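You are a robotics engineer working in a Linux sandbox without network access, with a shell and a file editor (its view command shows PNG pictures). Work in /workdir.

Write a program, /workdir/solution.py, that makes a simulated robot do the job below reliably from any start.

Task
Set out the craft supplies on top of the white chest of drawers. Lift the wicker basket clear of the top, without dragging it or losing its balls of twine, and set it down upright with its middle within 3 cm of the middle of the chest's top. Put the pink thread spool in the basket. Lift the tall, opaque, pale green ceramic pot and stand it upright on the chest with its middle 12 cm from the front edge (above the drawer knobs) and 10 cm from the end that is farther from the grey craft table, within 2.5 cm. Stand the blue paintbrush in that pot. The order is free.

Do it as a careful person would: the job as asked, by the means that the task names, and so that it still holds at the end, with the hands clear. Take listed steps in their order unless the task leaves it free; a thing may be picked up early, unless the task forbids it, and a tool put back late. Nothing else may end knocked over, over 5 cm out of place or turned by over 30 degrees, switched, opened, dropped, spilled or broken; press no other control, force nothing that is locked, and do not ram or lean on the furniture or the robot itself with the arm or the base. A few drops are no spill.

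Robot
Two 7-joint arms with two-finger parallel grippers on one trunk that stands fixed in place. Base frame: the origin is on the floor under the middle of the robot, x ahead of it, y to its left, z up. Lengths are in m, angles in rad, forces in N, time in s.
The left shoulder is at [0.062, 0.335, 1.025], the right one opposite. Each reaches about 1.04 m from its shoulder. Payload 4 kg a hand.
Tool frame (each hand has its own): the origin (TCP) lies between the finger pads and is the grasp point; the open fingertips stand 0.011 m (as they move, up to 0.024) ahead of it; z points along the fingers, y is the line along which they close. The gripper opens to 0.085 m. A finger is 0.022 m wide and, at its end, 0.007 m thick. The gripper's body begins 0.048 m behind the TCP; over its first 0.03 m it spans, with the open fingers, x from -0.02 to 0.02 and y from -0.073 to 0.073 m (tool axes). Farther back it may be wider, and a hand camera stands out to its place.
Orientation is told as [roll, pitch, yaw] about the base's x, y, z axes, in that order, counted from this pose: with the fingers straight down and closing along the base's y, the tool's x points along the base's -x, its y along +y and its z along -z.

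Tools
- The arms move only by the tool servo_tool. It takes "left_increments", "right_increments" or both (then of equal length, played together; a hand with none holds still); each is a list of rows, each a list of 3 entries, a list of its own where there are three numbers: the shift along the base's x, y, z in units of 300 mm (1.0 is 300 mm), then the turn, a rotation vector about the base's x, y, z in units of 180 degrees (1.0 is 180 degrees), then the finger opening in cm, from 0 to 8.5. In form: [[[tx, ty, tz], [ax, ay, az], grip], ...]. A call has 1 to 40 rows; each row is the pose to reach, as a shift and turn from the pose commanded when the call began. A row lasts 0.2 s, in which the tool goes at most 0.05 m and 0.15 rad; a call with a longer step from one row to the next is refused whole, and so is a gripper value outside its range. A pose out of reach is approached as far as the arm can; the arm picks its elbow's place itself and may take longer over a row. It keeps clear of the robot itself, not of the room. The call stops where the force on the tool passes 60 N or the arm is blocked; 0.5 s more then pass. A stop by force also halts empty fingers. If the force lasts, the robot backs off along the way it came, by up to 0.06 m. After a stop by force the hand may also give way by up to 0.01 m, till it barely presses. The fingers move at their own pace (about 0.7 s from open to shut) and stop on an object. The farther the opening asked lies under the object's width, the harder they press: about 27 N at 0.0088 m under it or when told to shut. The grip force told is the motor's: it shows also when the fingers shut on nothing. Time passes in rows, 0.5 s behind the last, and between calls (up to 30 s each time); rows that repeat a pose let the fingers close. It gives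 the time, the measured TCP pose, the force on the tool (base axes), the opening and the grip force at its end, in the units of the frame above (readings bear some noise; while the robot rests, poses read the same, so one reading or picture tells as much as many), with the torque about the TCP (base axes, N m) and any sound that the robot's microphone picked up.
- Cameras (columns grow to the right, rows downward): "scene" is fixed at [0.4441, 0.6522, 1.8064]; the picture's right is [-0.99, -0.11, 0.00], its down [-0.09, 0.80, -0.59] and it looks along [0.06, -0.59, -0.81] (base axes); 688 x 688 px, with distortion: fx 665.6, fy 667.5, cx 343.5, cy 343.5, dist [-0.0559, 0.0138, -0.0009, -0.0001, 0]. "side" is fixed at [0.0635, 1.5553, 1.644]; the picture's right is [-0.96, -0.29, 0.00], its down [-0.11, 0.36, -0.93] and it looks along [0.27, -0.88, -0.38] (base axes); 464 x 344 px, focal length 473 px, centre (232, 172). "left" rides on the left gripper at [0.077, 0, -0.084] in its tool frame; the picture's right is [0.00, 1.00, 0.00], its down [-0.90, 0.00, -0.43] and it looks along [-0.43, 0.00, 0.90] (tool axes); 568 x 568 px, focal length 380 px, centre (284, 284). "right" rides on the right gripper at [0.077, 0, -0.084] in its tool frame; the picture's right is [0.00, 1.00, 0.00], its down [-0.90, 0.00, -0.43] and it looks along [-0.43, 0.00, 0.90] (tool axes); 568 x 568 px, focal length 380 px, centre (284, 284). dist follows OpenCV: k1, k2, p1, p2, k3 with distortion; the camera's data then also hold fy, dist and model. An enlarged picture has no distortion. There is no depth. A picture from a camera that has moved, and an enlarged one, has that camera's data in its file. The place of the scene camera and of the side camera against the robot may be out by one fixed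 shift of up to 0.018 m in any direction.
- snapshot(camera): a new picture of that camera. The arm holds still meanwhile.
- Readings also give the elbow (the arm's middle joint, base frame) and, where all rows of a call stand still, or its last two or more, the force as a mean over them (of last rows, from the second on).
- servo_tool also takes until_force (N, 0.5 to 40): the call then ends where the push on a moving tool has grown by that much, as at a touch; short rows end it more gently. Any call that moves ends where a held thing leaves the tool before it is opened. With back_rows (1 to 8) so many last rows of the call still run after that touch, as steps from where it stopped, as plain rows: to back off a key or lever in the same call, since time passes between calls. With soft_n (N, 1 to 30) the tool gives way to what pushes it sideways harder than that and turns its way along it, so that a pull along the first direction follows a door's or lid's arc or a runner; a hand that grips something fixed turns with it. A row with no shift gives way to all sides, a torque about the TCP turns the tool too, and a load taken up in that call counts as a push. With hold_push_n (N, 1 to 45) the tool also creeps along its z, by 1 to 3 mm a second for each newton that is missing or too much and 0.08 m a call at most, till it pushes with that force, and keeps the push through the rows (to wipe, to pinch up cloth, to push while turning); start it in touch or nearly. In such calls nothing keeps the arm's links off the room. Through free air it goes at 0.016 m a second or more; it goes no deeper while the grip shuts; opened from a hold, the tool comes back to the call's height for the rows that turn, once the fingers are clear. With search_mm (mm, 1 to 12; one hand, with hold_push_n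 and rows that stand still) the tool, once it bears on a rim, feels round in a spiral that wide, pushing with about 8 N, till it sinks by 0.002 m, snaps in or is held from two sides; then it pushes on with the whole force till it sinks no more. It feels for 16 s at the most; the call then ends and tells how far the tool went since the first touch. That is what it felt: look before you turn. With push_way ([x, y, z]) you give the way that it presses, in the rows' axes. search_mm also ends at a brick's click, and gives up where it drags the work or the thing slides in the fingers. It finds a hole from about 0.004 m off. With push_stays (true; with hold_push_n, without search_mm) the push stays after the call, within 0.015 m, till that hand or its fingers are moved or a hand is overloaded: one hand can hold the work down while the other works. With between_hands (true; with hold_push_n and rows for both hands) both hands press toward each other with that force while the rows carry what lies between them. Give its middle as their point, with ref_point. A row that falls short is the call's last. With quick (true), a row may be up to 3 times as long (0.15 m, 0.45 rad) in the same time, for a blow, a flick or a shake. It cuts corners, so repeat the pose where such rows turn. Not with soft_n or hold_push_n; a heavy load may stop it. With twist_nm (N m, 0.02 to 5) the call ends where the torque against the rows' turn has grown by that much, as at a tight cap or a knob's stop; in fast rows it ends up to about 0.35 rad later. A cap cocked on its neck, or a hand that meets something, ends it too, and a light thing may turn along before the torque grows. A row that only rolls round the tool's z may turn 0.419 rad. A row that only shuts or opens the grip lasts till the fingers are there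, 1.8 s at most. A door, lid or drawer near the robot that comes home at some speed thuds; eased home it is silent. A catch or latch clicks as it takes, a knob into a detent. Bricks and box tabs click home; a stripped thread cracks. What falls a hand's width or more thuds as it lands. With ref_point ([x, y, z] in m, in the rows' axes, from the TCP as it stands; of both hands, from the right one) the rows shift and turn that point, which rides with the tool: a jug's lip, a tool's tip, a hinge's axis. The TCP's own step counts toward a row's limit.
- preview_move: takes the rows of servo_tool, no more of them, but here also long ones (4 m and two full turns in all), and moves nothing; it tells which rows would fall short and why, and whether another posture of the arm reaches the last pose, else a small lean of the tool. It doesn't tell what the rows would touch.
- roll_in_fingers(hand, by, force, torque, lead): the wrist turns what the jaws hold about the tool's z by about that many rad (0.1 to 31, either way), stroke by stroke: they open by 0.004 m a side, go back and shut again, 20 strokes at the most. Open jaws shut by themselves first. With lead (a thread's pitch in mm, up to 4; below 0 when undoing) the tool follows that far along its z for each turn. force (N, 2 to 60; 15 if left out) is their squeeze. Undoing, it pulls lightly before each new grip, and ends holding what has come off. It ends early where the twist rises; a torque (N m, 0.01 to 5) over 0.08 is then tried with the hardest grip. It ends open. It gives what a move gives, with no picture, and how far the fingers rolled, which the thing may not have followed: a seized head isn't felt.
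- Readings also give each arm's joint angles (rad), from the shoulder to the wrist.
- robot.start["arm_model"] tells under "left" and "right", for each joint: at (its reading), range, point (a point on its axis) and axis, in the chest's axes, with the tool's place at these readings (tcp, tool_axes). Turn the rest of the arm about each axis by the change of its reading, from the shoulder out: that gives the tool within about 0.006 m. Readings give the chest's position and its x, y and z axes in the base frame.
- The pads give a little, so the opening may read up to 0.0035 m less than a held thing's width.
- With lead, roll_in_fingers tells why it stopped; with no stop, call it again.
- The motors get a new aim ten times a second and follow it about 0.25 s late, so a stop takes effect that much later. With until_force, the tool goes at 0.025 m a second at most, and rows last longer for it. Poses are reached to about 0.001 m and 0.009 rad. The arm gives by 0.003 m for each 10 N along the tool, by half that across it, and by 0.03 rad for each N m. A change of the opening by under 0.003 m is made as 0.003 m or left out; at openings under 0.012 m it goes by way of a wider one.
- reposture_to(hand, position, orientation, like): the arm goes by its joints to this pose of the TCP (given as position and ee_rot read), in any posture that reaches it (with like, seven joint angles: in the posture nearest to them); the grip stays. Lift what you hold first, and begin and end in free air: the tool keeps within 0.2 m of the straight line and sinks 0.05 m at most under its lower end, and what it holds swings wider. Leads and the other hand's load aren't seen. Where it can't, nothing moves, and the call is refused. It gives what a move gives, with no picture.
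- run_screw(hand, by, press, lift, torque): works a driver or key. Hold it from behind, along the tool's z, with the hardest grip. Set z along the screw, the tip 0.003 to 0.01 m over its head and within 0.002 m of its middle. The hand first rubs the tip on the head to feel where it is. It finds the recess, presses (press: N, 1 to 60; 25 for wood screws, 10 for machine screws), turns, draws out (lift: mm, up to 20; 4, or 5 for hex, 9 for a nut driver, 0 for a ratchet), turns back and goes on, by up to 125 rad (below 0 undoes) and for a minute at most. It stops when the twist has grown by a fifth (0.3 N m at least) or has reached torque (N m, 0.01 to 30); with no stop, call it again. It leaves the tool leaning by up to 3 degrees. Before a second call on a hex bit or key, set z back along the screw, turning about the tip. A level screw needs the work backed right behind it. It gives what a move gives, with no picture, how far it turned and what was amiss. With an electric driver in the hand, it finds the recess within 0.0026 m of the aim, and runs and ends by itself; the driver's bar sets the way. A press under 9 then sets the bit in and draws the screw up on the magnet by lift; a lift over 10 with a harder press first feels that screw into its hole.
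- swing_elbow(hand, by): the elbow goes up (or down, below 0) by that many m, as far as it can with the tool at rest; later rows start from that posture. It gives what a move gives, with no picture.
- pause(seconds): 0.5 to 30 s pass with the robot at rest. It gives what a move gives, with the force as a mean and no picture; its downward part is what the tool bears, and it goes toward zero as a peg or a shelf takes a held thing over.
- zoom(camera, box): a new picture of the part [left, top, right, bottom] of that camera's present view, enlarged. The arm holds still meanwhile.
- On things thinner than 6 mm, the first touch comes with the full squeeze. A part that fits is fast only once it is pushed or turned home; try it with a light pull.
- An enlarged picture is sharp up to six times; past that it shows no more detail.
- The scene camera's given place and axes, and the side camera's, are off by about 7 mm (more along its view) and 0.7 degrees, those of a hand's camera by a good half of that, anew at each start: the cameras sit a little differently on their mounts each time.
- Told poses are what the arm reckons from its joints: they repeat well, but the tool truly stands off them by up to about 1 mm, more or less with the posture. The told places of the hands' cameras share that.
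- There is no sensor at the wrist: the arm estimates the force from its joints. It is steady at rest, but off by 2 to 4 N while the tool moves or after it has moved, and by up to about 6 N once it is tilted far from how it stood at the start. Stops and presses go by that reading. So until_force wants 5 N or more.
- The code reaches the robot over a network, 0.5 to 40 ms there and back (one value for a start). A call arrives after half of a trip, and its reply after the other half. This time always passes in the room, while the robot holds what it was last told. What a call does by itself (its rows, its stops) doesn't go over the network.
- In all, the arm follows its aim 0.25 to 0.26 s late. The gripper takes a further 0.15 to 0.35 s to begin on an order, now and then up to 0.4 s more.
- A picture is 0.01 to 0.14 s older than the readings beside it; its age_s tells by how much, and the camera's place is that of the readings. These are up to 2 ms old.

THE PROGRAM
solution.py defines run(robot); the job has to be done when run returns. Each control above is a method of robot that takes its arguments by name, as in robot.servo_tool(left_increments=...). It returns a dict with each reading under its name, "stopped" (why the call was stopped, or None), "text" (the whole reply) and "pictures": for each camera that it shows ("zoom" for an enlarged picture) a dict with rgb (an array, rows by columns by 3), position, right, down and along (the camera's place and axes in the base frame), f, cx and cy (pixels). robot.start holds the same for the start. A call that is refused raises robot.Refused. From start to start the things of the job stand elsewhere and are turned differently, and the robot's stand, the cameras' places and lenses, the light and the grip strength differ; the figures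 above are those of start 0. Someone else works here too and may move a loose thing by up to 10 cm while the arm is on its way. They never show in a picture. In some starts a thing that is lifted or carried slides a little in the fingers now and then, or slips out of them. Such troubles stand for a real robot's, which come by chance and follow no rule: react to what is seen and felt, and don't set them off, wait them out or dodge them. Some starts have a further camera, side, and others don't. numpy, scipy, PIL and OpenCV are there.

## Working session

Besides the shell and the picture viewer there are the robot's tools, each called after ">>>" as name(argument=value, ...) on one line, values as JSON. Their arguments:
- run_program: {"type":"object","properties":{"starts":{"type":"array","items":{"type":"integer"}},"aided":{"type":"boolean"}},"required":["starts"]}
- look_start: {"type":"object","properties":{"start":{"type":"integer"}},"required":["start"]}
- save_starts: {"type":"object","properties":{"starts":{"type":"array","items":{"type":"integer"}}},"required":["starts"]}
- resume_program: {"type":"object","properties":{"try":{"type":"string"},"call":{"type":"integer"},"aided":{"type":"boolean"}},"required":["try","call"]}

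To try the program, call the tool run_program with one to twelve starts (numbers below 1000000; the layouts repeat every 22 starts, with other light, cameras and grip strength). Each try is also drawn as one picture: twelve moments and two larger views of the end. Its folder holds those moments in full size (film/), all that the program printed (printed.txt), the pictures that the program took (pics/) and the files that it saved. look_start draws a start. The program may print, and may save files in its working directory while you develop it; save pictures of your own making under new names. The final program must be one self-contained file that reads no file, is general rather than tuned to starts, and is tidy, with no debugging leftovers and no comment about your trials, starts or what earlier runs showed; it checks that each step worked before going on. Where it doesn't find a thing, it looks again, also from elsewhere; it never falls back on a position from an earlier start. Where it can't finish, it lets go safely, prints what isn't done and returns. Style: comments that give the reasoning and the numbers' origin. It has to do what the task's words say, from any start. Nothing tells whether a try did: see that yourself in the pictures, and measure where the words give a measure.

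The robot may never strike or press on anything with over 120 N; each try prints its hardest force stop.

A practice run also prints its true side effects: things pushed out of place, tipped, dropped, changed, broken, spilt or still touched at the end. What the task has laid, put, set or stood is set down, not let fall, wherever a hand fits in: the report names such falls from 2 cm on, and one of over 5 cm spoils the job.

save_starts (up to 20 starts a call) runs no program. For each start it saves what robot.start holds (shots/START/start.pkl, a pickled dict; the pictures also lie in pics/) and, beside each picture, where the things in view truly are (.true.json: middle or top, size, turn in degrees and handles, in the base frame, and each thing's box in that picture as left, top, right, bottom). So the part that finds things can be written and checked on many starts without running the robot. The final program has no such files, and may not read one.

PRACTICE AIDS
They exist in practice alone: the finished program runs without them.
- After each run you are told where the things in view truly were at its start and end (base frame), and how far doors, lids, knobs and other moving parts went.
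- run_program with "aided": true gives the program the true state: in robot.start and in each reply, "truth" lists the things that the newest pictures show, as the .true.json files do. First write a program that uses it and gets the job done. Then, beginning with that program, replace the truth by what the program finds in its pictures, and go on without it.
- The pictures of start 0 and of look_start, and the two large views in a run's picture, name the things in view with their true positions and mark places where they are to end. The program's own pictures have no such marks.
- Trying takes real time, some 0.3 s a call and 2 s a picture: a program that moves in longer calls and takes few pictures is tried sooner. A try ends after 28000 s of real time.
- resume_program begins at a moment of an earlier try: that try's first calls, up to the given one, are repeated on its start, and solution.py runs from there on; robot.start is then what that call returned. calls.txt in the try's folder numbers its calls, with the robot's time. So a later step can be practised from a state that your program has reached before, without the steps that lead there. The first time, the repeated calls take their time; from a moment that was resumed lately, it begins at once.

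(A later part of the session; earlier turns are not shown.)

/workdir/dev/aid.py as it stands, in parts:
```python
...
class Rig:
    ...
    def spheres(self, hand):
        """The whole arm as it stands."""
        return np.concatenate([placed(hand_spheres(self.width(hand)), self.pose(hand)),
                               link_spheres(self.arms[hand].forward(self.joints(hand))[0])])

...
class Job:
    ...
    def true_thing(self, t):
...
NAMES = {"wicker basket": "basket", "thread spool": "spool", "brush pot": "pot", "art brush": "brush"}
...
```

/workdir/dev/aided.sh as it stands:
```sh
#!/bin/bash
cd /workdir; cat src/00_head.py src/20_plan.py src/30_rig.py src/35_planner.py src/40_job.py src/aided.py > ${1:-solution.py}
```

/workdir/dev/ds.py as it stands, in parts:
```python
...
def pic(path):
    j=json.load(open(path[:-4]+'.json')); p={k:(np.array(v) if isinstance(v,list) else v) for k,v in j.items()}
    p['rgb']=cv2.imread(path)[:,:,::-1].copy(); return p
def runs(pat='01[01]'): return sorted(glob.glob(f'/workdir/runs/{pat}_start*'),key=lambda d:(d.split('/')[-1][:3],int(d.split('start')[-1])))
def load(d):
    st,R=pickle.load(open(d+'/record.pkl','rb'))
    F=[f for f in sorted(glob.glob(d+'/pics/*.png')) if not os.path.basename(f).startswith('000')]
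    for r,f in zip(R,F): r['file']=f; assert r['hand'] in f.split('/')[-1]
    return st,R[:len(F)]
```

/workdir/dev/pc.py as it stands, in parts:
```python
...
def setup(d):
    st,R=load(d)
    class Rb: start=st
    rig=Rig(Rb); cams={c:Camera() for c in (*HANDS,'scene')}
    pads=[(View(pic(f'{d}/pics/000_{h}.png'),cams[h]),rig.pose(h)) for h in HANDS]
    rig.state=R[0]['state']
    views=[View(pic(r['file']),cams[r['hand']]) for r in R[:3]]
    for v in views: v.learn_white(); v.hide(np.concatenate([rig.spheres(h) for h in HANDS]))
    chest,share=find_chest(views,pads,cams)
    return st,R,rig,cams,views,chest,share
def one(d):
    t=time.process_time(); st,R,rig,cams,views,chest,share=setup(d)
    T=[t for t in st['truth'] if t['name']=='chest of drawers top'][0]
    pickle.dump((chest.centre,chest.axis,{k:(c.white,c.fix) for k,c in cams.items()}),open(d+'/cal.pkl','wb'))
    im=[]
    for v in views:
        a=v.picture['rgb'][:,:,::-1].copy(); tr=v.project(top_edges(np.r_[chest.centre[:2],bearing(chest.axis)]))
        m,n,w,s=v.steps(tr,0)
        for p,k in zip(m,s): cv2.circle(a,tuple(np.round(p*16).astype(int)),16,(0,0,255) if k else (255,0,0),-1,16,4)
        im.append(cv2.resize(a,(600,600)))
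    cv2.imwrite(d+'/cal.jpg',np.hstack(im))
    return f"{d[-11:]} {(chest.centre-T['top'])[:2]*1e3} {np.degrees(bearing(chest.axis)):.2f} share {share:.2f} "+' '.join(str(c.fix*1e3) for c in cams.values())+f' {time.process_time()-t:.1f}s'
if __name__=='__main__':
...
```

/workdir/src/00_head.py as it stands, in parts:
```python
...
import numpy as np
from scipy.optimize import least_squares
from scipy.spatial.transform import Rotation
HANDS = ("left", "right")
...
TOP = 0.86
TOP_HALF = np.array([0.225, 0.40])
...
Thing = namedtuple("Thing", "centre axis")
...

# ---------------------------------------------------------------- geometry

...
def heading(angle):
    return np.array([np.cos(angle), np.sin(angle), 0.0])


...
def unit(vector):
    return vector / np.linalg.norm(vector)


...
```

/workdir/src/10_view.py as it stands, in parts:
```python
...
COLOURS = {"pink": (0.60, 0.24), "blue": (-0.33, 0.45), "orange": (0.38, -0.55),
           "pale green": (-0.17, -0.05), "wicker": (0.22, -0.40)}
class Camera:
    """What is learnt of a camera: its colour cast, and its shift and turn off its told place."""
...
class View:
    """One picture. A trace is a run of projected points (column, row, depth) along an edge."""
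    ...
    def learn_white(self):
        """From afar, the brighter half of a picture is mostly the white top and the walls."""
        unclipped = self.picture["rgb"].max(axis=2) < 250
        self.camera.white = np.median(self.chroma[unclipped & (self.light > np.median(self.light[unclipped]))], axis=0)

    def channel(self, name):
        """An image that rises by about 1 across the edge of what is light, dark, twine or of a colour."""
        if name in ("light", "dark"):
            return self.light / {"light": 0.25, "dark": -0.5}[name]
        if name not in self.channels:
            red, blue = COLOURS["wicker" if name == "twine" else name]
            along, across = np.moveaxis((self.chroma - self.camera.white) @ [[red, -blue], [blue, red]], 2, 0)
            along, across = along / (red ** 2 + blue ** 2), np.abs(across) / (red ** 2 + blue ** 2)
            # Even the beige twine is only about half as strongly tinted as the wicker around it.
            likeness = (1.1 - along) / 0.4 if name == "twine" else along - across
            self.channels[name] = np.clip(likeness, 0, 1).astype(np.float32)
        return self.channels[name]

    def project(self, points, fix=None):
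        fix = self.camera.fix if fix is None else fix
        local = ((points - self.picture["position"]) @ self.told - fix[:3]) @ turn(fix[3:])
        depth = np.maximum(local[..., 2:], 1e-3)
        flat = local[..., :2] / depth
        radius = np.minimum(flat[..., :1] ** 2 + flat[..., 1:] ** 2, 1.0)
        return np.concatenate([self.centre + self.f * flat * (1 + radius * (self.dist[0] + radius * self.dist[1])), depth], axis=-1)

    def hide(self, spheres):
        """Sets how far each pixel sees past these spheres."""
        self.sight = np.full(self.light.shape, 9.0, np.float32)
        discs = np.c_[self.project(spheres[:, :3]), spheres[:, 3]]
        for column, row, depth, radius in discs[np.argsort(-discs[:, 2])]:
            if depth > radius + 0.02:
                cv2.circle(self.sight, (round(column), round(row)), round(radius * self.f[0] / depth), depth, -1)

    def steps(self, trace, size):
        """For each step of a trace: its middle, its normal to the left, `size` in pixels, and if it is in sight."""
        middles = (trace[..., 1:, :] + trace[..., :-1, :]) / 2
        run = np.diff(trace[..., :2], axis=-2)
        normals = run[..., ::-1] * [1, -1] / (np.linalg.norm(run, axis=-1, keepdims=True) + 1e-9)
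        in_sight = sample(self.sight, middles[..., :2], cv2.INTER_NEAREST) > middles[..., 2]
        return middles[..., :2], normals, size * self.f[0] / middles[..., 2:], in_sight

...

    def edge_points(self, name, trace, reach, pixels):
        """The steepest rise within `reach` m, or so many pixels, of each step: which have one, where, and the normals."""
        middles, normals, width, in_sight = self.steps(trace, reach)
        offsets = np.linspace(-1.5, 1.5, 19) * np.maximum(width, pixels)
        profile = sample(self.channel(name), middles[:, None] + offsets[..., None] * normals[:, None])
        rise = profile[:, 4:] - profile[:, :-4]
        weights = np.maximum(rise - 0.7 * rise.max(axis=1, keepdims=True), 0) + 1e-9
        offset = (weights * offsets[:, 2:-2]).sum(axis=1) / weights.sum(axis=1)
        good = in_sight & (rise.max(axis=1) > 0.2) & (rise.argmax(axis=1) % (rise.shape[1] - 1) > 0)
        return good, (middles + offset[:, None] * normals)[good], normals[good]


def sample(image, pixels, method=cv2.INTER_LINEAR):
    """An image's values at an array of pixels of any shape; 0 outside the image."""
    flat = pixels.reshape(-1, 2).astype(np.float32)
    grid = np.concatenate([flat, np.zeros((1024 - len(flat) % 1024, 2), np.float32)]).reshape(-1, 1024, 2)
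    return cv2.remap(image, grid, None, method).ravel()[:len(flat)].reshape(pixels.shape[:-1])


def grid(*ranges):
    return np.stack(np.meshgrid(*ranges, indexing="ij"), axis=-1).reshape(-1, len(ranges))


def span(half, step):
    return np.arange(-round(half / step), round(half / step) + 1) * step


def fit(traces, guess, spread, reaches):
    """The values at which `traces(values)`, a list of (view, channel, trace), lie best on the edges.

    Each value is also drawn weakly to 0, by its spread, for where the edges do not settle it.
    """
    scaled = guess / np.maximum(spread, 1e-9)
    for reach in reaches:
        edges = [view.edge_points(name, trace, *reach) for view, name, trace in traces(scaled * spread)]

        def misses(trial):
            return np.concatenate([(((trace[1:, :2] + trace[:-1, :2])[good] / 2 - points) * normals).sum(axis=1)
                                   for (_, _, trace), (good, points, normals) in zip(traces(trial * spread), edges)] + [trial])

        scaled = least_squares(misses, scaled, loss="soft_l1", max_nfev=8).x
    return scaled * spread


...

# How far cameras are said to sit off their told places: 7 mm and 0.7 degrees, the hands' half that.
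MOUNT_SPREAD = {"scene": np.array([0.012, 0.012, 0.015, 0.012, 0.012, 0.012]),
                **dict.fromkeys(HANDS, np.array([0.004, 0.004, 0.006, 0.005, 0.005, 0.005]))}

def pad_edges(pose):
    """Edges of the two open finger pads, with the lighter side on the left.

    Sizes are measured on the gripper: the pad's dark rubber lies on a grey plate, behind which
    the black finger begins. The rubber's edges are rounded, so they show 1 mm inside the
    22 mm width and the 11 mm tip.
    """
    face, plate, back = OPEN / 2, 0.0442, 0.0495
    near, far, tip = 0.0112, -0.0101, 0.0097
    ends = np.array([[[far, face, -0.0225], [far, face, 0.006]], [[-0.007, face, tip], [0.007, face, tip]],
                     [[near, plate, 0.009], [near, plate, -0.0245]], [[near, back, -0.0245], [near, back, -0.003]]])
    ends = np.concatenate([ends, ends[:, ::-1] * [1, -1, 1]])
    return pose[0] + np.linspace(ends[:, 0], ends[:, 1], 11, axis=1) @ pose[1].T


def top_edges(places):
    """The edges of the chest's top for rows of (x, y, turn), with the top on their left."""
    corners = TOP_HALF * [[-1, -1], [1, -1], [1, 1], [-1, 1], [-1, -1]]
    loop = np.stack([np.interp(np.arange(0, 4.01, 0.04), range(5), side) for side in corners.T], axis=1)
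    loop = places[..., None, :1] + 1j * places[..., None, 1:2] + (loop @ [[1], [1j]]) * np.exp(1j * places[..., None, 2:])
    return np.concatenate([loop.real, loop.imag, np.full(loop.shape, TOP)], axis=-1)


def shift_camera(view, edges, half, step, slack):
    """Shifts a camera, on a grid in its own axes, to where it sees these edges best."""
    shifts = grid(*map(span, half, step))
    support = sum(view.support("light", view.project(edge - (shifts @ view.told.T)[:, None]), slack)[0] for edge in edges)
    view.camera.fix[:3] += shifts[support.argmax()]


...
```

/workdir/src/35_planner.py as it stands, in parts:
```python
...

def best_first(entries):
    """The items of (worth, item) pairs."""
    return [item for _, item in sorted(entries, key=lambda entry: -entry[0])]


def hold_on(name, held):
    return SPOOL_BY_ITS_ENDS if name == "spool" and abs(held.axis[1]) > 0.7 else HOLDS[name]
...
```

```bash
cd /workdir; python - <<'EOF'
V='src/10_view.py'
s=open(V).read(); i=s.index('def shift_camera')
s=s[:i]+'''def best_shift(view, edges, half, step, slack, start=np.zeros(3)):
    """The shift of a camera, from a grid in its own axes, at which it sees these edges best."""
    shifts = start + grid(*map(span, half, step))
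    moved = (shifts @ view.told.T)[:, None]
    return shifts[sum(view.support("light", view.project(edge - moved, np.zeros(6)), slack)[0] for edge in edges).argmax()]


def peaks(places, scores, count, gap):
    """Indices of the best places that lie at least `gap` apart, the best first."""
    found, scores = [], scores.astype(float)
    while len(found) < count and np.isfinite(scores).any():
        found.append(scores.argmax())
        scores[np.linalg.norm(places - places[found[-1]], axis=1) < gap] = -np.inf
    return found


def find_chest(views, pad_views, cameras):
    """The chest, or None. Its top and the hands' own pads also show how each camera truly sits.

    It is sought wherever the arms could work on it: 0.55 to 0.9 m ahead and 0.15 m to either side.
    Its foot makes a stronger edge than its top does, so several places are fitted and compared.
    """
    scene = next(view for view in views if view.camera is cameras["scene"])
    for view, pose in pad_views:
        rough = best_shift(view, pad_edges(pose), [0.016] * 3, [0.0012] * 3, 0.0008)
        view.camera.fix = np.r_[best_shift(view, pad_edges(pose), [0.0012] * 3, [0.0003] * 3, 0.0, rough), 0, 0, 0]
    places = grid(0.725 + span(0.175, 0.01), span(0.15, 0.01), span(0.15, 0.025))
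    scores = sum(view.support("light", view.project(top_edges(places)[:, ::2]), 0.009)[0]
                 for view in views if view.camera is not scene.camera)
    spread = np.concatenate([np.full(3, 0.05)] + [MOUNT_SPREAD[name] for name in cameras])

    def traces(values, place):
        fixes = dict(zip(cameras.values(), values[3:].reshape(-1, 6)))
        edges = [(view, top_edges(place + values[:3])) for view in views]
        edges += [(view, edge) for view, pose in pad_views for edge in pad_edges(pose)]
        return [(view, "light", view.project(edge, fixes[view.camera])) for view, edge in edges]

    fits = []
    for place in places[peaks(places[:, :2], scores, 4, 0.018)]:
        scene.camera.fix = np.r_[best_shift(scene, [top_edges(place)], [0.06, 0.06, 0.04], [0.005, 0.005, 0.02], 0.008), 0, 0, 0]
        values = fit(lambda trial: traces(trial, place), np.concatenate([np.zeros(3)] + [camera.fix for camera in cameras.values()]),
                     spread, [(0, 7), (0, 5), (0, 3), (0, 2)])
        support, in_sight = sum(view.support(name, trace, 0.0) for view, name, trace in traces(values, place)[:len(views)])
        fits.append((support / in_sight - 0.002 * ((values / spread) ** 2).sum(), (place + values[:3], values[3:])))
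    (x, y, angle), fixes = best_first(fits)[0]
    for camera, fix in zip(cameras.values(), fixes.reshape(-1, 6)):
        camera.fix = fix
    return Thing(np.array([x, y, TOP]), heading(angle)), [(round(float(a), 2), round(b[0][0] * 1e3)) for a, b in fits]
'''
s=s.replace('{"light": 0.25,','{"light": 0.15,').replace("(rise.max(axis=1) > 0.2)","(rise.max(axis=1) > 0.25)")
open(V,'w').write(s)
P='src/35_planner.py'; s=open(P).read()
bf='''def best_first(entries):
    """The items of (worth, item) pairs."""
    return [item for _, item in sorted(entries, key=lambda entry: -entry[0])]


'''
open(P,'w').write(s.replace(bf,''))
H='src/00_head.py'; s=open(H).read()
open(H,'w').write(s.replace('# ---------------------------------------------------------------- geometry',bf+'# ---------------------------------------------------------------- geometry'))
s=open('dev/pc.py').read()
s=s.replace("""    rig.state=R[0]['state']
    views=[View(pic(r['file']),cams[r['hand']]) for r in R[:3]]
    for v in views: v.learn_white(); v.hide(np.concatenate([rig.spheres(h) for h in HANDS]))
""","""    sc=View(pic(d+'/pics/000_scene.png'),cams['scene']); sc.learn_white(); sc.hide(np.concatenate([rig.spheres(h) for h in HANDS]))
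    rig.state=R[0]['state']; old=R[2]['hand']!='scene'
    views=[View(pic(r['file']),cams[r['hand']]) for r in R[:3-old]]
    for v in views: v.learn_white(); v.hide(np.concatenate([rig.spheres(h) for h in HANDS]))
    views+=[sc]*old
""").replace("share {share:.2f} \"+' '.join(str(c.fix*1e3) for c in cams.values())+","{share}\"+")
open('dev/pc.py','w').write(s)
EOF
python dev/pc.py "01[0-4]"
```

```text
/010_start1 [1.3 0.5] 0.03 [(0.47, 761), (0.34, 761), (0.42, 761), (0.3, 732)] 3.6s
/010_start2 [ 0.7 -1. ] 0.16 [(0.66, 711), (0.38, 689), (0.52, 711), (0.58, 711)] 3.8s
/010_start3 [2.1 1.3] -0.03 [(0.71, 712), (0.6, 711), (0.39, 676), (0.34, 689)] 3.6s
/010_start4 [ 1.1 -0.9] -0.07 [(0.62, 761), (0.53, 761), (0.48, 761), (0.37, 696)] 3.1s
/010_start5 [1.  0.4] 0.14 [(0.61, 711), (0.51, 712), (0.48, 687), (0.25, 708)] 3.4s
/010_start6 [ 2.2 -0.1] -0.15 [(0.67, 662), (0.46, 662), (0.55, 655), (0.33, 662)] 3.3s
/010_start7 [0.5 0.1] -0.04 [(0.78, 760), (0.57, 760), (0.62, 760), (0.37, 580)] 3.3s
/010_start8 [1.4 0. ] 0.02 [(0.77, 711), (0.53, 674), (0.58, 711), (0.22, 694)] 3.2s
/010_start9 [0.6 0.9] 0.06 [(0.65, 761), (0.56, 759), (0.42, 732), (0.52, 760)] 3.4s
010_start10 [ 2.  -1.9] 0.00 [(0.65, 712), (0.54, 711), (0.16, 672), (0.2, 705)] 4.9s
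010_start11 [-0.1 -0.6] 0.07 [(0.71, 710), (0.39, 677), (0.59, 710), (0.61, 710)] 3.3s
010_start12 [ 0.3 -1.5] -0.02 [(0.66, 710), (0.26, 667), (0.48, 710), (0.2, 693)] 3.6s
/011_start3 [2.2 1.4] -0.08 [(0.69, 712), (0.36, 678), (0.58, 712), (0.34, 688)] 3.2s
011_start13 [ 0.5 -0.8] -0.09 [(0.76, 710), (0.54, 680), (0.6, 710), (0.63, 710)] 4.5s
011_start14 [-0.2 62.7] -0.02 [(0.56, 660), (0.62, 660), (0.45, 660), (0.47, 659)] 3.7s
011_start15 [0.4 0.6] -0.03 [(0.58, 760), (0.37, 695), (0.7, 760), (0.49, 760)] 4.4s
011_start16 [ 0.2 -1.9] -0.10 [(0.75, 760), (0.56, 760), (0.54, 760), (0.23, 741)] 3.6s
011_start17 [ 0.2 -0.7] -0.23 [(0.7, 710), (0.29, 680), (0.53, 709), (0.52, 708)] 3.2s
011_start18 [0.3 0.2] -0.16 [(0.77, 710), (0.49, 672), (0.57, 710), (0.58, 710)] 3.8s
011_start19 [ 0.  -0.9] -0.05 [(0.68, 710), (0.35, 674), (0.54, 710), (0.2, 672)] 3.3s
011_start20 [ 0.7 -3. ] -0.07 [(0.75, 761), (0.46, 748), (0.6, 762), (0.51, 761)] 3.4s
011_start21 [2.3 0.1] -0.02 [(0.79, 662), (0.59, 660), (0.62, 661), (-0.22, 632)] 3.4s
/012_start2 [ 0.3 -1.6] 0.20 [(0.67, 710), (0.44, 678), (0.59, 711), (0.2, 692)] 4.0s
/012_start3 [2.7 2.1] -0.08 [(0.72, 713), (0.36, 672), (0.4, 697), (0.34, 691)] 4.1s
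012_start11 [-0.2 -1. ] 0.12 [(0.71, 710), (0.4, 676), (0.62, 710), (0.6, 710)] 3.4s
012_start15 [0.4 0.4] 0.05 [(0.6, 760), (0.44, 760), (0.2, 721), (0.37, 694)] 4.3s
012_start17 [ 0.7 -0.5] -0.17 [(0.69, 711), (0.48, 675), (0.53, 708), (0.53, 709)] 3.8s
013_start22 [ 0.5 -1. ] 0.08 [(0.84, 661), (0.84, 660), (0.68, 661), (0.62, 611)] 4.8s
013_start23 [ 0.1 -1.4] -0.02 [(0.77, 760), (0.68, 760), (0.61, 761), (0.18, 724)] 4.8s
013_start24 [ 0.3 -1. ] 0.11 [(0.43, 665), (0.75, 710), (0.34, 680), (0.57, 710)] 4.6s
014_start25 [-0.5 -1.3] 0.10 [(0.74, 709), (0.66, 710), (0.44, 678), (0.12, 675)] 5.1s
014_start26 [ 0.6 -0.8] 0.00 [(0.66, 761), (0.57, 761), (0.49, 761), (0.26, 588)] 4.9s
014_start27 [1.  1.2] 0.28 [(0.67, 711), (0.28, 693), (0.51, 673), (0.47, 710)] 4.1s
014_start28 [-1.1 -0.3] -0.18 [(0.81, 659), (0.62, 659), (0.59, 658), (-0.04, 639)] 4.4s
014_start29 [0.9 0. ] -0.07 [(0.86, 761), (0.66, 760), (0.58, 723), (0.28, 577)] 3.6s
014_start30 [ 0.9 -1.8] -0.04 [(0.84, 711), (0.63, 676), (0.6, 711), (0.46, 690)] 3.6s
014_start31 [-0.7 -3.8] 0.01 [(0.78, 759), (0.59, 759), (0.07, 719), (0.63, 759)] 4.7s
014_start32 [-0.1 -0.9] 0.13 [(0.71, 710), (0.28, 689), (0.37, 682), (0.53, 710)] 3.8s
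014_start33 [-0.6 -2. ] 0.06 [(0.66, 709), (0.41, 678), (0.53, 709), (0.56, 710)] 3.7s
014_start34 [ 1.4 -1. ] 0.08 [(0.78, 711), (0.2, 682), (0.66, 712), (0.63, 712)] 4.1s
014_start35 [ 0.8 -0.6] -0.08 [(0.77, 710), (0.79, 711), (0.62, 711), (0.61, 711)] 5.0s
014_start36 [ 0.3 -0.6] -0.26 [(0.73, 660), (0.55, 660), (0.56, 660), (0.16, 629)] 4.6s
```

View /workdir/runs/011_start14/cal.jpg

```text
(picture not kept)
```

```bash
cd /workdir; python - <<'EOF'
def sub(f,a,b):
    s=open(f).read(); assert s.count(a)==1,(f,a,s.count(a)); open(f,'w').write(s.replace(a,b))
V='src/10_view.py'
s=open(V).read(); i=s.index('    def channel(self'); j=s.index('    def project(')
s=s[:i]+'''    def channel(self, name):
        """An image that rises by 1 or more across the edge of what is light, dark, white, twine or of a colour."""
        if name not in self.channels:
            self.channels[name] = self.make_channel(name).astype(np.float32)
        return self.channels[name]

    def make_channel(self, name):
        if name in ("light", "dark"):
            return self.light / (0.15 if name == "light" else -0.5)
        tint = self.chroma - self.camera.white
        if name == "white":
            return self.channel("light") * (np.linalg.norm(cv2.GaussianBlur(tint, (0, 0), 1.0), axis=2) < 0.13)
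        red, blue = COLOURS["wicker" if name == "twine" else name]
        along, across = np.moveaxis(tint @ [[red, -blue], [blue, red]] / (red ** 2 + blue ** 2), 2, 0)
        # Even the beige twine is only about half as strongly tinted as the wicker around it.
        return np.clip((1.1 - along) / 0.4 if name == "twine" else along - np.abs(across), 0, 1)

'''+s[j:]
open(V,'w').write(s)
sub(V,'''view.support("light", view.project(top_edges(places)[:, ::2]), 0.009)''','''view.support("white", view.project(top_edges(places)[:, ::2]), 0.009)''')
sub(V,'''sum(view.support(name, trace, 0.0) for view, name, trace in''','''sum(view.support("white", trace, 0.003) for view, _, trace in''')
sub(V,"0.002 * ((values","0.003 * ((values")
sub(V,"round(b[0][0] * 1e3))","round(b[0][0] * 1e3), round(b[0][1] * 1e3))")
EOF
python dev/pc.py "01[0-4]"
```

```text
/010_start1 [1.3 0.5] 0.03 [(0.35, 761, 0), (0.24, 761, 38), (0.14, 761, 63), (0.28, 761, -132)] 4.9s
/010_start2 [ 0.7 -1. ] 0.18 [(0.64, 711, -1), (0.3, 689, 3), (0.52, 711, 27), (0.35, 711, 81)] 4.6s
/010_start3 [2.1 1.3] -0.03 [(0.67, 712, 1), (0.54, 713, 27), (0.32, 676, 6), (0.53, 711, 63)] 4.7s
/010_start4 [ 1.  -0.9] -0.07 [(0.5, 761, -1), (0.47, 761, 27), (0.43, 761, 63), (0.35, 761, -96)] 3.9s
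/010_start5 [1.1 0.4] 0.17 [(0.56, 711, 0), (0.56, 711, 1), (0.42, 712, 28), (0.39, 680, -1)] 4.3s
/010_start6 [2.4 0. ] -0.16 [(0.67, 662, 0), (0.45, 663, 25), (0.39, 662, 63), (0.59, 661, -1)] 4.7s
/010_start7 [0.5 0.1] -0.04 [(0.68, 760, 0), (0.48, 760, 35), (0.54, 759, 5), (0.46, 760, 62)] 4.1s
/010_start8 [ 1.4 -0. ] 0.02 [(0.69, 711, 0), (0.51, 711, 25), (0.46, 673, 0), (0.12, 694, 56)] 4.5s
/010_start9 [0.6 1. ] 0.07 [(0.59, 761, 1), (0.33, 734, 3), (0.46, 759, 6), (0.4, 761, 35)] 4.1s
010_start10 [ 2.1 -1. ] 0.02 [(0.54, 712, -1), (0.05, 672, 3), (0.45, 711, 24), (0.36, 711, 102)] 4.4s
010_start11 [-0.1 -0.6] 0.07 [(0.69, 710, -1), (0.57, 710, 27), (0.28, 675, 5), (0.32, 710, 87)] 4.7s
010_start12 [ 0.6 -1.7] 0.04 [(0.65, 711, -2), (0.55, 710, 23), (0.24, 676, 4), (0.49, 710, 39)] 4.2s
/011_start3 [2.2 1.4] -0.08 [(0.68, 712, 1), (0.34, 678, 7), (0.54, 712, 26), (0.16, 689, 66)] 4.2s
011_start13 [ 0.6 -0.6] -0.09 [(0.66, 711, -1), (0.43, 680, -1), (0.51, 710, 24), (0.07, 682, 34)] 3.7s
011_start14 [-0.1 -1.3] -0.03 [(0.46, 660, -1), (0.41, 660, 25), (0.41, 659, 103), (0.18, 635, 2)] 4.3s
011_start15 [-0.2 -0.1] 0.07 [(0.48, 760, 0), (0.42, 760, 29), (0.28, 761, 63), (0.3, 761, 107)] 4.2s
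011_start16 [ 0.2 -1.9] -0.11 [(0.71, 760, -2), (0.53, 760, 25), (0.48, 698, -3), (0.43, 722, -3)] 3.9s
011_start17 [ 0.2 -0.7] -0.23 [(0.63, 710, -1), (0.22, 680, 0), (0.46, 708, 28), (0.07, 670, 30)] 3.8s
011_start18 [0.3 0.2] -0.16 [(0.72, 710, 0), (0.42, 672, 5), (0.54, 710, 27), (0.54, 675, 1)] 3.7s
011_start19 [ 0.1 -0.5] -0.03 [(0.62, 710, -1), (0.25, 668, 1), (0.39, 711, 25), (0.06, 698, 63)] 3.8s
011_start20 [ 0.7 -3. ] -0.07 [(0.63, 761, -3), (0.41, 748, -3), (0.33, 761, 59), (0.35, 719, -4)] 3.6s
011_start21 [ 1.4 -0.8] -0.02 [(0.81, 661, -1), (0.59, 652, 1), (0.65, 661, 24), (0.57, 661, 62)] 4.1s
/012_start2 [ 0.2 -1.6] 0.23 [(0.65, 710, -2), (0.37, 678, 0), (0.52, 711, 27), (0.35, 711, 82)] 3.9s
/012_start3 [2.7 2.1] -0.08 [(0.66, 713, 2), (0.3, 672, 5), (0.54, 712, 26), (0.51, 712, 64)] 3.9s
012_start11 [ 0.2 -0.6] 0.07 [(0.69, 710, -1), (0.31, 676, 3), (0.57, 710, 27), (0.5, 710, 44)] 4.4s
012_start15 [0.4 0.4] 0.05 [(0.49, 760, 0), (0.42, 760, 27), (0.28, 761, 64), (0.33, 761, -63)] 3.8s
012_start17 [ 0.7 -0.5] -0.17 [(0.62, 711, 0), (0.22, 679, 0), (0.47, 709, 23), (-0.01, 667, 29)] 3.7s
013_start22 [ 0.8 -1.8] -0.03 [(0.72, 661, -2), (0.54, 661, 25), (0.31, 660, 97), (0.42, 661, 63)] 3.8s
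013_start23 [ 0.2 -1.6] -0.00 [(0.65, 760, -2), (0.43, 761, 36), (0.37, 761, 63), (0.33, 734, 3)] 3.2s
013_start24 [ 0.3 -1. ] 0.11 [(0.7, 710, -1), (0.36, 665, 5), (0.29, 696, 20), (0.54, 710, 41)] 3.7s
014_start25 [-0.  -0.8] 0.08 [(0.69, 710, -1), (0.41, 678, 2), (0.58, 710, 26), (0.46, 702, 70)] 3.2s
014_start26 [ 0.6 -0.8] 0.00 [(0.55, 761, -1), (0.44, 761, 37), (0.48, 761, 23), (0.45, 761, -56)] 4.7s
014_start27 [0.8 0.9] 0.27 [(0.59, 711, 1), (0.45, 710, 25), (0.06, 678, 8), (0.33, 710, 88)] 3.8s
014_start28 [-1.  -0.2] -0.18 [(0.8, 659, 0), (0.6, 659, 25), (0.53, 659, 41), (0.34, 659, 100)] 3.9s
014_start29 [ 0.9 -0. ] -0.07 [(0.76, 761, 0), (0.57, 760, 26), (0.55, 760, 42), (0.52, 695, 0)] 4.7s
014_start30 [ 0.9 -1.8] -0.04 [(0.72, 711, -2), (0.49, 679, 0), (0.55, 711, 24), (0.19, 680, 35)] 4.8s
014_start31 [-0.7 -3.8] 0.01 [(0.67, 759, -4), (0.48, 759, 30), (0.53, 759, 20), (0.44, 759, 57)] 4.5s
014_start32 [-0.1 -0.9] 0.13 [(0.61, 710, -1), (0.33, 684, 1), (0.46, 710, 26), (0.48, 710, -58)] 3.6s
014_start33 [-0.5 -1.9] 0.05 [(0.57, 710, -2), (0.32, 678, 2), (0.39, 702, 30), (0.37, 710, 105)] 4.5s
014_start34 [ 1.4 -1. ] 0.08 [(0.69, 711, -1), (0.23, 674, 2), (0.42, 705, 34), (0.33, 706, 69)] 4.4s
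014_start35 [ 1.3 -0.1] -0.08 [(0.7, 711, 0), (0.34, 671, 3), (0.53, 711, 25), (0.17, 669, 36)] 3.4s
014_start36 [ 0.6 -0.4] -0.27 [(0.7, 661, 0), (0.56, 660, 26), (0.37, 659, 86), (0.49, 659, 63)] 4.6s
```

```bash
cd /workdir; python - <<'EOF'
def sub(f,a,b):
    s=open(f).read(); assert s.count(a)==1,(f,a,s.count(a)); open(f,'w').write(s.replace(a,b))
V='src/10_view.py'
sub(V,'''        support, in_sight = sum(view.support("white", trace, 0.003) for view, _, trace in traces(values, place)[:len(views)])
        fits.append((support / in_sight - 0.003 * ((values / spread) ** 2).sum(), (place + values[:3], values[3:])))
''','''        sides = np.max([view.support("white", sliding_window_view(trace, (26, 3))[::25, 0], 0.003)[0] / 25
                        for view, _, trace in traces(values, place)[:len(views)] if view is not scene], axis=0)
        print(np.round(sides * 100), round(((values / spread) ** 2).sum()), np.round((place + values[:3])[:2] * 1e3), end=" | ")
        fits.append((sides.sum() - 0.02 * ((values / spread) ** 2).sum(), (place + values[:3], values[3:])))
''')
sub('src/00_head.py','from scipy.optimize','from numpy.lib.stride_tricks import sliding_window_view\nfrom scipy.optimize')
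EOF
cat > dev/t6.py <<'EOF'
from pc import *
np.set_printoptions(precision=0,formatter={'float':lambda x:'%d'%x})
for d in ['010_start1','010_start4','011_start14','011_start15','014_start26','014_start33','010_start10','013_start24','014_start29','011_start16']: print(d[-7:],end=' '); setup('/workdir/runs/'+d); print()
EOF
python dev/t6.py
```

```text
_start1 [100 64 44 84] 78 [761 0] | [7 56 4 80] 51 [761 38] | [3 60 36 81] 102 [761 63] | [0 67 17 83] 30 [761 -132] | 
_start4 [100 64 44 80] 27 [761 -1] | [9 60 20 76] 11 [761 27] | [5 56 47 81] 7 [761 63] | [0 63 14 79] 22 [761 -96] | 
start14 [100 64 44 76] 67 [660 -1] | [7 60 30 77] 46 [660 25] | [1 52 0 74] 18 [659 103] | [48 22 39 40] 19 [635 2] | 
start15 [100 60 44 84] 34 [760 0] | [8 64 22 83] 15 [760 29] | [6 52 33 84] 53 [761 63] | [3 52 0 82] 28 [761 107] | 
start26 [100 64 40 84] 21 [761 -1] | [6 60 2 83] 27 [761 37] | [6 60 22 80] 20 [761 23] | [0 63 1 79] 20 [761 -56] | 
start33 [100 68 44 80] 24 [710 -2] | [79 31 37 49] 41 [678 2] | [9 55 37 50] 18 [702 30] | [2 48 10 76] 18 [710 105] | 
start10 [100 64 20 80] 16 [712 -1] | [64 21 13 44] 101 [672 3] | [7 60 23 79] 17 [711 24] | [7 52 11 76] 21 [711 102] | 
start24 [100 60 44 80] 15 [710 -1] | [90 27 46 55] 79 [665 5] | [27 40 35 34] 46 [696 20] | [6 60 5 80] 18 [710 41] | 
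start29 [100 56 93 84] 6 [761 0] | [7 40 35 79] 7 [760 26] | [7 48 23 76] 13 [760 42] | [86 1 86 63] 37 [695 0] | 
start16 [100 56 94 80] 5 [760 -2] | [9 56 34 80] 8 [760 25] | [86 1 94 63] 27 [698 -3] | [90 2 91 10] 17 [722 -3] | 
```

```bash
cd /workdir; python - <<'EOF'
def sub(f,a,b):
    s=open(f).read(); assert s.count(a)==1,(f,a,s.count(a)); open(f,'w').write(s.replace(a,b))
V='src/10_view.py'
s=open(V).read(); i=s.index('        print(np.round(sides')
s=s[:i]+'''        # The task measures from the far end and the front; those two have to show clearly.
        if min(sides[0], sides[3]) > 0.5:
            fits.append((sides.sum(), (place + values[:3], values[3:])))
    if not fits:
        return None
    (x, y, angle), fixes = best_first(fits)[0]
    for camera, fix in zip(cameras.values(), fixes.reshape(-1, 6)):
        camera.fix = fix
    return Thing(np.array([x, y, TOP]), heading(angle))
'''
open(V,'w').write(s)
sub('dev/pc.py','chest,share=find_chest(views,pads,cams)','chest=find_chest(views,pads,cams); share=" ".join(str(c.fix/MOUNT_SPREAD[k]) for k,c in cams.items())')
EOF
python dev/pc.py "01[014]" | awk '{print}' | cut -c1-170 | head -36
```

```text
/010_start1 [1.3 0.5] 0.03 [-0.5 -0.5  1.9  0.5 -0.3  0.7] [-1.4  0.1 -1.5  1.3  0.8 -1.7] [-6.7  0.7  2.1 -0.3  3.7  0.4] 3.6s
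/010_start2 [ 0.7 -1. ] 0.18 [-0.7  0.8  0.3 -0.6  1.6 -2. ] [ 0.7  0.9 -1.   0.5 -0.9 -0.2] [-0.3  0.2  0.6  0.1 -0.3  0.1] 3.6s
/010_start3 [2.1 1.3] -0.03 [ 1.   0.7 -1.  -0.3  0.4 -0.2] [-1.9  0.1 -0.2  1.9 -0.6 -1.2] [ 0.3 -0.7  0.7 -1.2  0.5  0.1] 3.6s
/010_start4 [ 1.  -0.9] -0.07 [-0.6  0.2 -0.4  0.7 -0.2  0.7] [-0.5  0.8  0.3 -1.1  1.6 -0.7] [-0.2  3.7 -1.8  1.6  0.5  0.6] 3.2s
/010_start5 [1.1 0.4] 0.17 [-0.1  0.   0.6 -1.1  0.8 -0.2] [-0.3 -0.9  0.4 -0.8 -1.1 -1.2] [ 0.6  4.9 -1.2  0.6  0.7 -0.4] 3.2s
/010_start6 [2.4 0. ] -0.16 [-0.1 -0.4  0.9 -0.2 -0.8  0.2] [ 0.5  0.4  0.2 -0.8  0.6 -0.9] [ 0.6 -0.6  1.6 -1.3 -0.3  0.7] 4.4s
/010_start7 [0.5 0.1] -0.04 [-0.2 -0.5  1.4 -0.1 -0.8 -0.5] [ 0.5 -0.7 -2.   0.2  1.8  0.9] [-0.5  1.1  0.9 -0.6  0.3 -0.2] 3.0s
/010_start8 [ 1.4 -0. ] 0.02 [ 0.4 -0.6 -0.2  0.7 -0.4  0.1] [ 0.1 -0.3 -1.4 -0.1  1.  -0.5] [ 0.5  1.   1.1 -0.7 -0.3 -0.1] 4.1s
/010_start9 [0.6 1. ] 0.07 [ 0.2  0.3  0.2  1.2  0.2 -0.7] [-0.1 -0.7 -1.1  1.8  1.2  0.4] [ 1.1 -0.   1.  -0.6 -0.7  0.2] 3.0s
010_start10 [ 2.1 -1. ] 0.02 [-0.1 -0.2 -0.9  1.8  0.1  2. ] [-0.6 -0.4 -0.3 -1.5 -0.7  0.4] [-0.4 -1.1 -0.4 -0.4  1.2 -0.6] 3.5s
010_start11 [-0.1 -0.6] 0.07 [-0.5 -0.5  0.1  0.4  0.4  0. ] [-0.4  0.4 -0.6  0.9  0.   0. ] [-0.8 -1.4 -0.1 -1.   1.   0.6] 3.4s
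010_start12 [ 0.6 -1.7] 0.04 [ 0.6  0.1 -1.1  0.4 -0.2  0.3] [1.5 1.3 0.5 0.3 0.2 0. ] [-1.1 -1.8  0.5 -1.2  1.2 -0.1] 3.3s
/011_start3 [2.2 1.4] -0.08 [ 1.   0.7 -1.1 -0.1  0.1  0.1] [-1.9  0.1 -0.2  1.9 -0.7 -1.2] [ 0.2 -0.7  0.6 -1.2  0.5  0.2] 3.3s
011_start13 [ 0.6 -0.6] -0.09 [ 0.7  0.3 -0.  -0.1  0.8  0.9] [-0.   0.  -0.2  0.3 -0.   1. ] [-1.3  0.2  0.9 -0.5  0.5  0.2] 3.2s
011_start14 [-0.1 -1.3] -0.03 [-0.1  0.5  0.9 -0.6  0.2  0.6] [-0.6  0.5 -0.3  1.4  0.3  0.7] [-3.2 -5.9  2.4 -3.3  0.6 -0. ] 3.8s
011_start15 [-0.2 -0.1] 0.07 [ 0.1 -0.1 -1.5  0.2  0.8 -0.4] [ 0.3  0.9 -0.1 -0.4  0.9 -0.1] [-3.5 -1.1  3.8  0.1  0.8  0.4] 3.7s
011_start16 [ 0.2 -1.9] -0.11 [-0.7 -0.6 -0.3 -0.4 -1.1  0.5] [-0.1  0.  -1.2 -0.4  0.7 -0.2] [ 0.   0.3  0.6  0.3 -0.1  0.2] 3.1s
011_start17 [ 0.2 -0.7] -0.23 [-0.4 -0.   0.7  0.9 -0.4  0. ] [-0.2  0.2 -0.3 -0.4 -0.5  0.6] [ 0.8 -0.9  0.7 -1.1 -0.2 -0.4] 4.0s
011_start18 [0.3 0.2] -0.16 [-0.7  0.7 -1.5  1.4  0.7 -1.3] [ 0.2  0.2 -0.   1.1 -0.  -1.1] [ 0.2 -0.4  0.1 -0.   0.7  0.6] 3.2s
011_start19 [ 0.1 -0.5] -0.03 [ 0.4  0.5  0.1  2.1  1.2 -0.1] [-0.3 -1.2  1.   0.8  0.4  1.4] [-0.8 -0.7  0.7 -0.8 -0.6 -0.1] 3.3s
011_start20 [ 0.7 -3. ] -0.07 [-0.2  0.3 -0.2 -1.6  0.2  0.9] [-1.8 -0.2  0.3  0.2 -0.5  1.1] [ 0.4 -0.7  1.4 -1.9  0.   0.1] 3.1s
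011_start21 [ 1.4 -0.8] -0.02 [ 0.2  0.6  0.9 -0.7 -0.5  1.6] [-0.2  0.3  0.7 -1.1  0.3  0.2] [-0.2 -0.7  0.5  0.4 -0.4  0. ] 3.3s
014_start25 [-0.  -0.8] 0.08 [-0.2 -1.1 -0.6 -0.1  0.4  0.2] [-0.8 -0.   0.3  2.  -0.6 -1.9] [-1.3 -1.5  0.5  0.3  0.1 -0.5] 3.2s
014_start26 [ 0.6 -0.8] 0.00 [ 1.3 -0.7  0.7 -0.4 -0.7 -0.6] [-1.2 -0.1 -1.2 -0.2  1.4 -0.8] [ 0.1  2.7 -2.1 -0.4 -0.6 -0.3] 3.2s
014_start27 [0.8 0.9] 0.27 [-0.   0.4  0.6  0.5 -0.4 -0.4] [ 0.   0.4 -0.3 -0.2  0.6  0.7] [ 0.2  1.3 -1.  -0.1 -1.  -0. ] 3.9s
014_start28 [-1.  -0.2] -0.18 [0.2 0.9 0.3 0.3 1.4 0.7] [ 1.  -0.2  0.2 -0.6  0.3  0.1] [-0.1  1.  -0.3 -0.3  1.  -0.7] 3.3s
014_start29 [ 0.9 -0. ] -0.07 [-0.   0.2  0.4  1.2  0.3 -0.4] [-1.1  0.  -0.8  0.4  0.7  0.3] [ 0.1 -0.5  0.6 -0.   0.9 -0.2] 3.9s
014_start30 [ 0.9 -1.8] -0.04 [-0.2  0.1  0.8  0.6 -0.7  0.8] [ 0.4 -0.1  0.7  1.6  0.4 -0.5] [-0.2 -0.1  0.2  0.   1.3 -0.3] 3.7s
014_start31 [-0.7 -3.8] 0.01 [0.1 0.1 0.7 0.7 1.4 1.5] [-0.5  0.1 -0.3  0.1 -0.2  0.5] [-0.9  0.  -0.4 -0.9  0.7  0.2] 3.1s
014_start32 [-0.1 -0.9] 0.13 [-0.8 -0.7  0.2  0.1 -0.4  0.6] [-0.6  0.6  0.8  0.9  0.3 -0.9] [ 0.3  3.  -0.8  1.1 -0.4  0.4] 3.4s
014_start33 [-0.5 -1.9] 0.05 [-0.7 -0.8 -0.5  0.3 -0.2 -1.2] [ 0.  -1.1  0.   0.7  0.4  0. ] [-0.2  3.4 -1.5  1.9 -1.2 -0. ] 3.2s
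014_start34 [ 1.4 -1. ] 0.08 [-1.  -0.4 -0.   0.3 -0.1 -1.4] [ 0.3 -0.4  0.7  1.7 -1.2  0.9] [ 0.8  0.6 -0.   0.5  0.3  0.1] 3.4s
014_start35 [ 1.3 -0.1] -0.08 [ 0.5  0.3  0.3  1.   0.4 -0.5] [ 0.6  0.2 -0.7  0.9 -0.7 -0.2] [-0.8  0.3 -0.2  0.8  0.7  1.2] 4.2s
014_start36 [ 0.6 -0.4] -0.27 [-0.3 -0.7  0.9  2.   0.4  0.4] [-0.9 -0.5 -0.7  0.2 -0.  -0.7] [-0.5  1.1 -0.6  0.4  0.2 -0.6] 3.7s
```

View /workdir/runs/010_start1/cal.jpg

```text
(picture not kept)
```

```bash
cd /workdir; python - <<'EOF'
V='src/10_view.py'
s=open(V).read(); i=s.index('def best_shift')
s=s[:i]+'''def best_shift(view, edges, half, step, slack, start=0.0):
    """The shift of a camera, from a grid in its own axes, at which it sees these (channel, edge) best."""
    shifts = start + grid(*map(span, half, step))
    moved = (shifts @ view.told.T)[:, None]
    return shifts[sum(view.support(name, view.project(edge - moved, np.zeros(6)), slack)[0] for name, edge in edges).argmax()]


def find_chest(views, pad_views):
    """The chest, or None. Its top and the hands' own pads also show how the hand cameras truly sit.

    It is sought wherever the arms could work on it: 0.55 to 0.9 m ahead and 0.15 m to either side.
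    Its foot makes a stronger edge than its top does, so several places are fitted and compared.
    """
    cameras = [view.camera for view, _ in pad_views]
    for view, pads in pad_views:
        edges = [("light", edge) for edge in pads]
        rough = best_shift(view, edges, [0.016] * 3, [0.0012] * 3, 0.0008)
        view.camera.fix = np.r_[best_shift(view, edges, [0.0012] * 3, [0.0003] * 3, 0.0, rough), 0, 0, 0]
    places = grid(0.725 + span(0.175, 0.01), span(0.15, 0.01), span(0.15, 0.025))
    scores = sum(view.support("white", view.project(top_edges(places)[..., ::2, :]), 0.009)[0].sum(axis=1) for view in views)

    def traces(values, place):
        fixes = dict(zip(cameras, values[3:].reshape(2, 6)))
        edges = [(view, top_edges(place + values[:3])) for view in views] + pad_views
        return [(view, "light", view.project(edge, fixes[view.camera])) for view, edge in edges]

    fits = []
    for place in places[peaks(places[:, :2], scores, 4, 0.018)]:
        values = fit(lambda trial: traces(trial, place), np.r_[0, 0, 0, cameras[0].fix, cameras[1].fix],
                     np.r_[0.05, 0.05, 0.05, HAND_MOUNT, HAND_MOUNT], [(0, 7), (0, 5), (0, 3), (0, 2)])
        sides = np.max([view.support("white", trace, 0.003)[0] / (trace.shape[1] - 1)
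                        for view, _, trace in traces(values, place)[:len(views)]], axis=0)
        # The task measures from the far end and from the front, so those two have to show clearly.
        if min(sides[0], sides[3]) > 0.5:
            fits.append((sides.sum(), (place + values[:3], values[3:].reshape(2, 6))))
    if not fits:
        return None
    (x, y, angle), (cameras[0].fix, cameras[1].fix) = best_first(fits)[0]
    return Thing(np.array([x, y, TOP]), heading(angle))
'''
i=s.index('def top_edges'); j=s.index('def best_shift')
s=s[:i]+'''def top_edges(places):
    """The far end, back, near end and front of the chest's top, for rows of (x, y, turn)."""
    corners = TOP_HALF * [[-1, -1], [1, -1], [1, 1], [-1, 1], [-1, -1]] @ [1, 1j]
    x, y, angle = np.moveaxis(places, -1, 0)[..., None, None]
    edges = x + 1j * y + np.linspace(corners[:-1], corners[1:], 27, axis=1) * np.exp(1j * angle)
    return np.stack([edges.real, edges.imag, np.full(edges.shape, TOP)], axis=-1)


'''+s[j:]
i=s.index('# How far cameras are said'); j=s.index('def pad_edges')
s=s[:i]+'''# How far off their told places the cameras are said to sit: shifts (m) and turns (rad).
HAND_MOUNT = np.array([0.004, 0.004, 0.006, 0.005, 0.005, 0.005])
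SCENE_MOUNT = np.array([0.012, 0.012, 0.015, 0.012, 0.012, 0.012])


'''+s[j:]
s=s.replace('''def fit(traces''','''def peaks(places, scores, count, gap):
    """Indices of the best places that lie at least `gap` apart, the best first."""
    found, scores = [], scores.astype(float)
    while len(found) < count and np.isfinite(scores).any():
        found.append(scores.argmax())
        scores[np.linalg.norm(places - places[found[-1]], axis=1) < gap] = -np.inf
    return found


def fit(traces''')
i=s.index('    def edge_points'); j=s.index('def sample(')
s=s[:i]+'''    def edge_points(self, name, trace, reach, pixels):
        """The steepest rise within `reach` m, or so many pixels, of each step, and its normal; 0 where there is none."""
        middles, normals, width, in_sight = self.steps(trace, reach)
        offsets = np.linspace(-1.5, 1.5, 19) * np.maximum(width, pixels)
        profile = sample(self.channel(name), middles[..., None, :] + offsets[..., None] * normals[..., None, :])
        rise = profile[..., 4:] - profile[..., :-4]
        weights = np.maximum(rise - 0.7 * rise.max(axis=-1, keepdims=True), 0) + 1e-9
        offset = np.average(offsets[..., 2:-2], axis=-1, weights=weights)
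        good = in_sight & (rise.max(axis=-1) > 0.25) & (rise.argmax(axis=-1) % (rise.shape[-1] - 1) > 0)
        return middles + offset[..., None] * normals, normals * good[..., None]


'''+s[j:]
s=s.replace('''            return np.concatenate([(((trace[1:, :2] + trace[:-1, :2])[good] / 2 - points) * normals).sum(axis=1)
                                   for (_, _, trace), (good, points, normals) in zip(traces(trial * spread), edges)] + [trial])''',
'''            return np.concatenate([((midway(trace)[..., :2] - points) * normals).sum(axis=-1).ravel()
                                   for (_, _, trace), (points, normals) in zip(traces(trial * spread), edges)] + [trial])''')
s=s.replace("middles = (trace[..., 1:, :] + trace[..., :-1, :]) / 2","middles = midway(trace)")
s=s.replace('''def sample(''','''def midway(trace):
    return (trace[..., 1:, :] + trace[..., :-1, :]) / 2


def sample(''')
open(V,'w').write(s)
H='src/00_head.py'; s=open(H).read()
s=s.replace('from numpy.lib.stride_tricks import sliding_window_view\n','').replace("return vector / np.linalg.norm(vector)","return vector / np.linalg.norm(vector, axis=-1, keepdims=True)")
open(H,'w').write(s)
s=open('dev/pc.py').read()
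s=s.replace("rig.pose(h)) for h in HANDS]\n    sc=","pad_edges(rig.pose(h))) for h in HANDS]\n    sc=").replace('find_chest(views,pads,cams); share=" ".join(str(c.fix/MOUNT_SPREAD[k]) for k,c in cams.items())','find_chest(views[:2],pads); share=" ".join(str(cams[h].fix/HAND_MOUNT) for h in HANDS)').replace("m,n,w,s=v.steps(tr,0)","m,n,w,s=v.steps(tr,0); m=m.reshape(-1,2); s=s.ravel()")
open('dev/pc.py','w').write(s)
EOF
python dev/pc.py "01[0-4]" > dev/o.txt; cut -c1-30 dev/o.txt | paste - - - - ; cat > dev/t7.py <<'EOF'
"""Rectified mean pictures of things about their axis, from close views."""
from pc import *
from aid import NAMES,Job
def cal(d):
    c,a,C=pickle.load(open(d+'/cal.pkl','rb')); cams={}
    for k,(w,f) in C.items(): cams[k]=Camera(); cams[k].white,cams[k].fix=w,f
    return Thing(c,a),cams
def rect(v,t,S,Rr):
    right=unit(np.cross(t.axis,v.position-t.centre)); P=t.centre+S[None,:,None]*t.axis+Rr[:,None,None]*right
    px=v.project(P)[...,:2].astype(np.float32)
    return cv2.remap(v.picture['rgb'],px,None,1),[cv2.remap(np.ascontiguousarray((v.chroma-v.camera.white)[...,k]).astype(np.float32),px,None,1) for k in (0,1)]
if __name__=='__main__':
    rows=[]; np.set_printoptions(precision=2)
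    for d in runs('014')[:8]:
        st,R=load(d); chest,cams=cal(d)
        r=[r for r in R if r['tag']=='confirm brush' and r['hand']=='right'][0]; v=View(pic(r['file']),cams['right'])
        t=Job.true_thing(None,[t for t in r['truth'] if t['name']=='art brush'][0])
        S=np.arange(-.125,.125,.0002); Rr=np.arange(-.01,.01,.0002); im,ch=rect(v,t,S,Rr); rows.append(im)
        f=lambda s:np.array([np.median(c[44:56,int((s+.125)/.0002)-20:int((s+.125)/.0002)+20]) for c in ch])
        print('blue',f(.03),f(0),'orange',f(.09))
    im=np.vstack(rows)[:,:,::-1].copy()
    for k in range(25): im[::4,k*50+25]=(0,0,255) if k==12 else (0,200,0)
    cv2.imwrite('/workdir/dev/a.jpg',im)
EOF
python dev/t7.py
```

```text
/010_start1 [1.5 1. ] 0.05 [-0	/010_start2 [ 1.1 -0.7] 0.15 [	/010_start3 [2.2 1.3] -0.05 [ 	/010_start4 [ 1.1 -0.8] -0.05 
/010_start5 [1.1 0.1] 0.26 [-0	/010_start6 [2.2 0.3] -0.14 [-	/010_start7 [ 0.2 -0. ] -0.03 	/010_start8 [2.3 0.6] -0.00 [ 
/010_start9 [0.6 1.1] 0.04 [ 0	010_start10 [ 1.3 -1.2] -0.05 	010_start11 [ 0.1 -1.1] 0.04 [	010_start12 [ 0.9 -1.5] 0.01 [
/011_start3 [1.2 0.4] 0.06 [ 0	011_start13 [ 0.5 -0.9] -0.11 	011_start14 [ 0.1 -0.9] -0.06 	011_start15 [0.5 0.8] 0.01 [ 0
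011_start16 [ 0.1 -1.8] -0.11 	011_start17 [1.3 1.1] -0.03 [-	011_start18 [ 0.3 -0. ] -0.16 	011_start19 [ 0.4 -0.7] -0.07 
011_start20 [ 0.9 -2.6] -0.07 	011_start21 [ 1.5 -0.4] -0.03 	/012_start2 [ 0.2 -1.7] 0.19 [	/012_start3 [2. 1.] -0.03 [ 1.
012_start11 [ 0.5 -0.6] 0.03 [	012_start15 [0.3 0.1] 0.03 [ 0	012_start17 [ 0.6 -0.2] -0.08 	013_start22 [ 0.8 -1.9] -0.08 
013_start23 [ 0.4 -0.8] -0.02 	013_start24 [ 0.8 -0.8] 0.05 [	014_start25 [ 0.3 -0.7] 0.06 [	014_start26 [ 0.7 -0.3] -0.10 
014_start27 [1.  0.3] 0.30 [-0	014_start28 [-0.6 -0.2] -0.21 	014_start29 [ 0.1 -0.7] -0.05 	014_start30 [ 1.3 -1.5] -0.07 
014_start31 [-0.4 -3.7] -0.05 	014_start32 [-0.1 -0.6] 0.17 [	014_start33 [ 0.1 -1.5] -0.01 	014_start34 [ 1.5 -1.2] 0.06 [
014_start35 [ 0.8 -0.3] -0.09 	014_start36 [0.7 0. ] -0.26 [-		
blue [-0.21  0.38] [-0.21  0.38] orange [ 0.3  -0.45]
blue [-0.25  0.41] [-0.15  0.31] orange [ 0.3  -0.47]
blue [-0.25  0.41] [-0.26  0.42] orange [ 0.28 -0.42]
blue [-0.24  0.39] [-0.26  0.41] orange [ 0.29 -0.44]
blue [-0.21  0.37] [-0.18  0.33] orange [ 0.29 -0.43]
blue [-0.2   0.33] [-0.2   0.34] orange [ 0.26 -0.44]
blue [-0.23  0.4 ] [-0.24  0.4 ] orange [ 0.29 -0.47]
blue [-0.19  0.33] [-0.17  0.32] orange [ 0.29 -0.49]
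```

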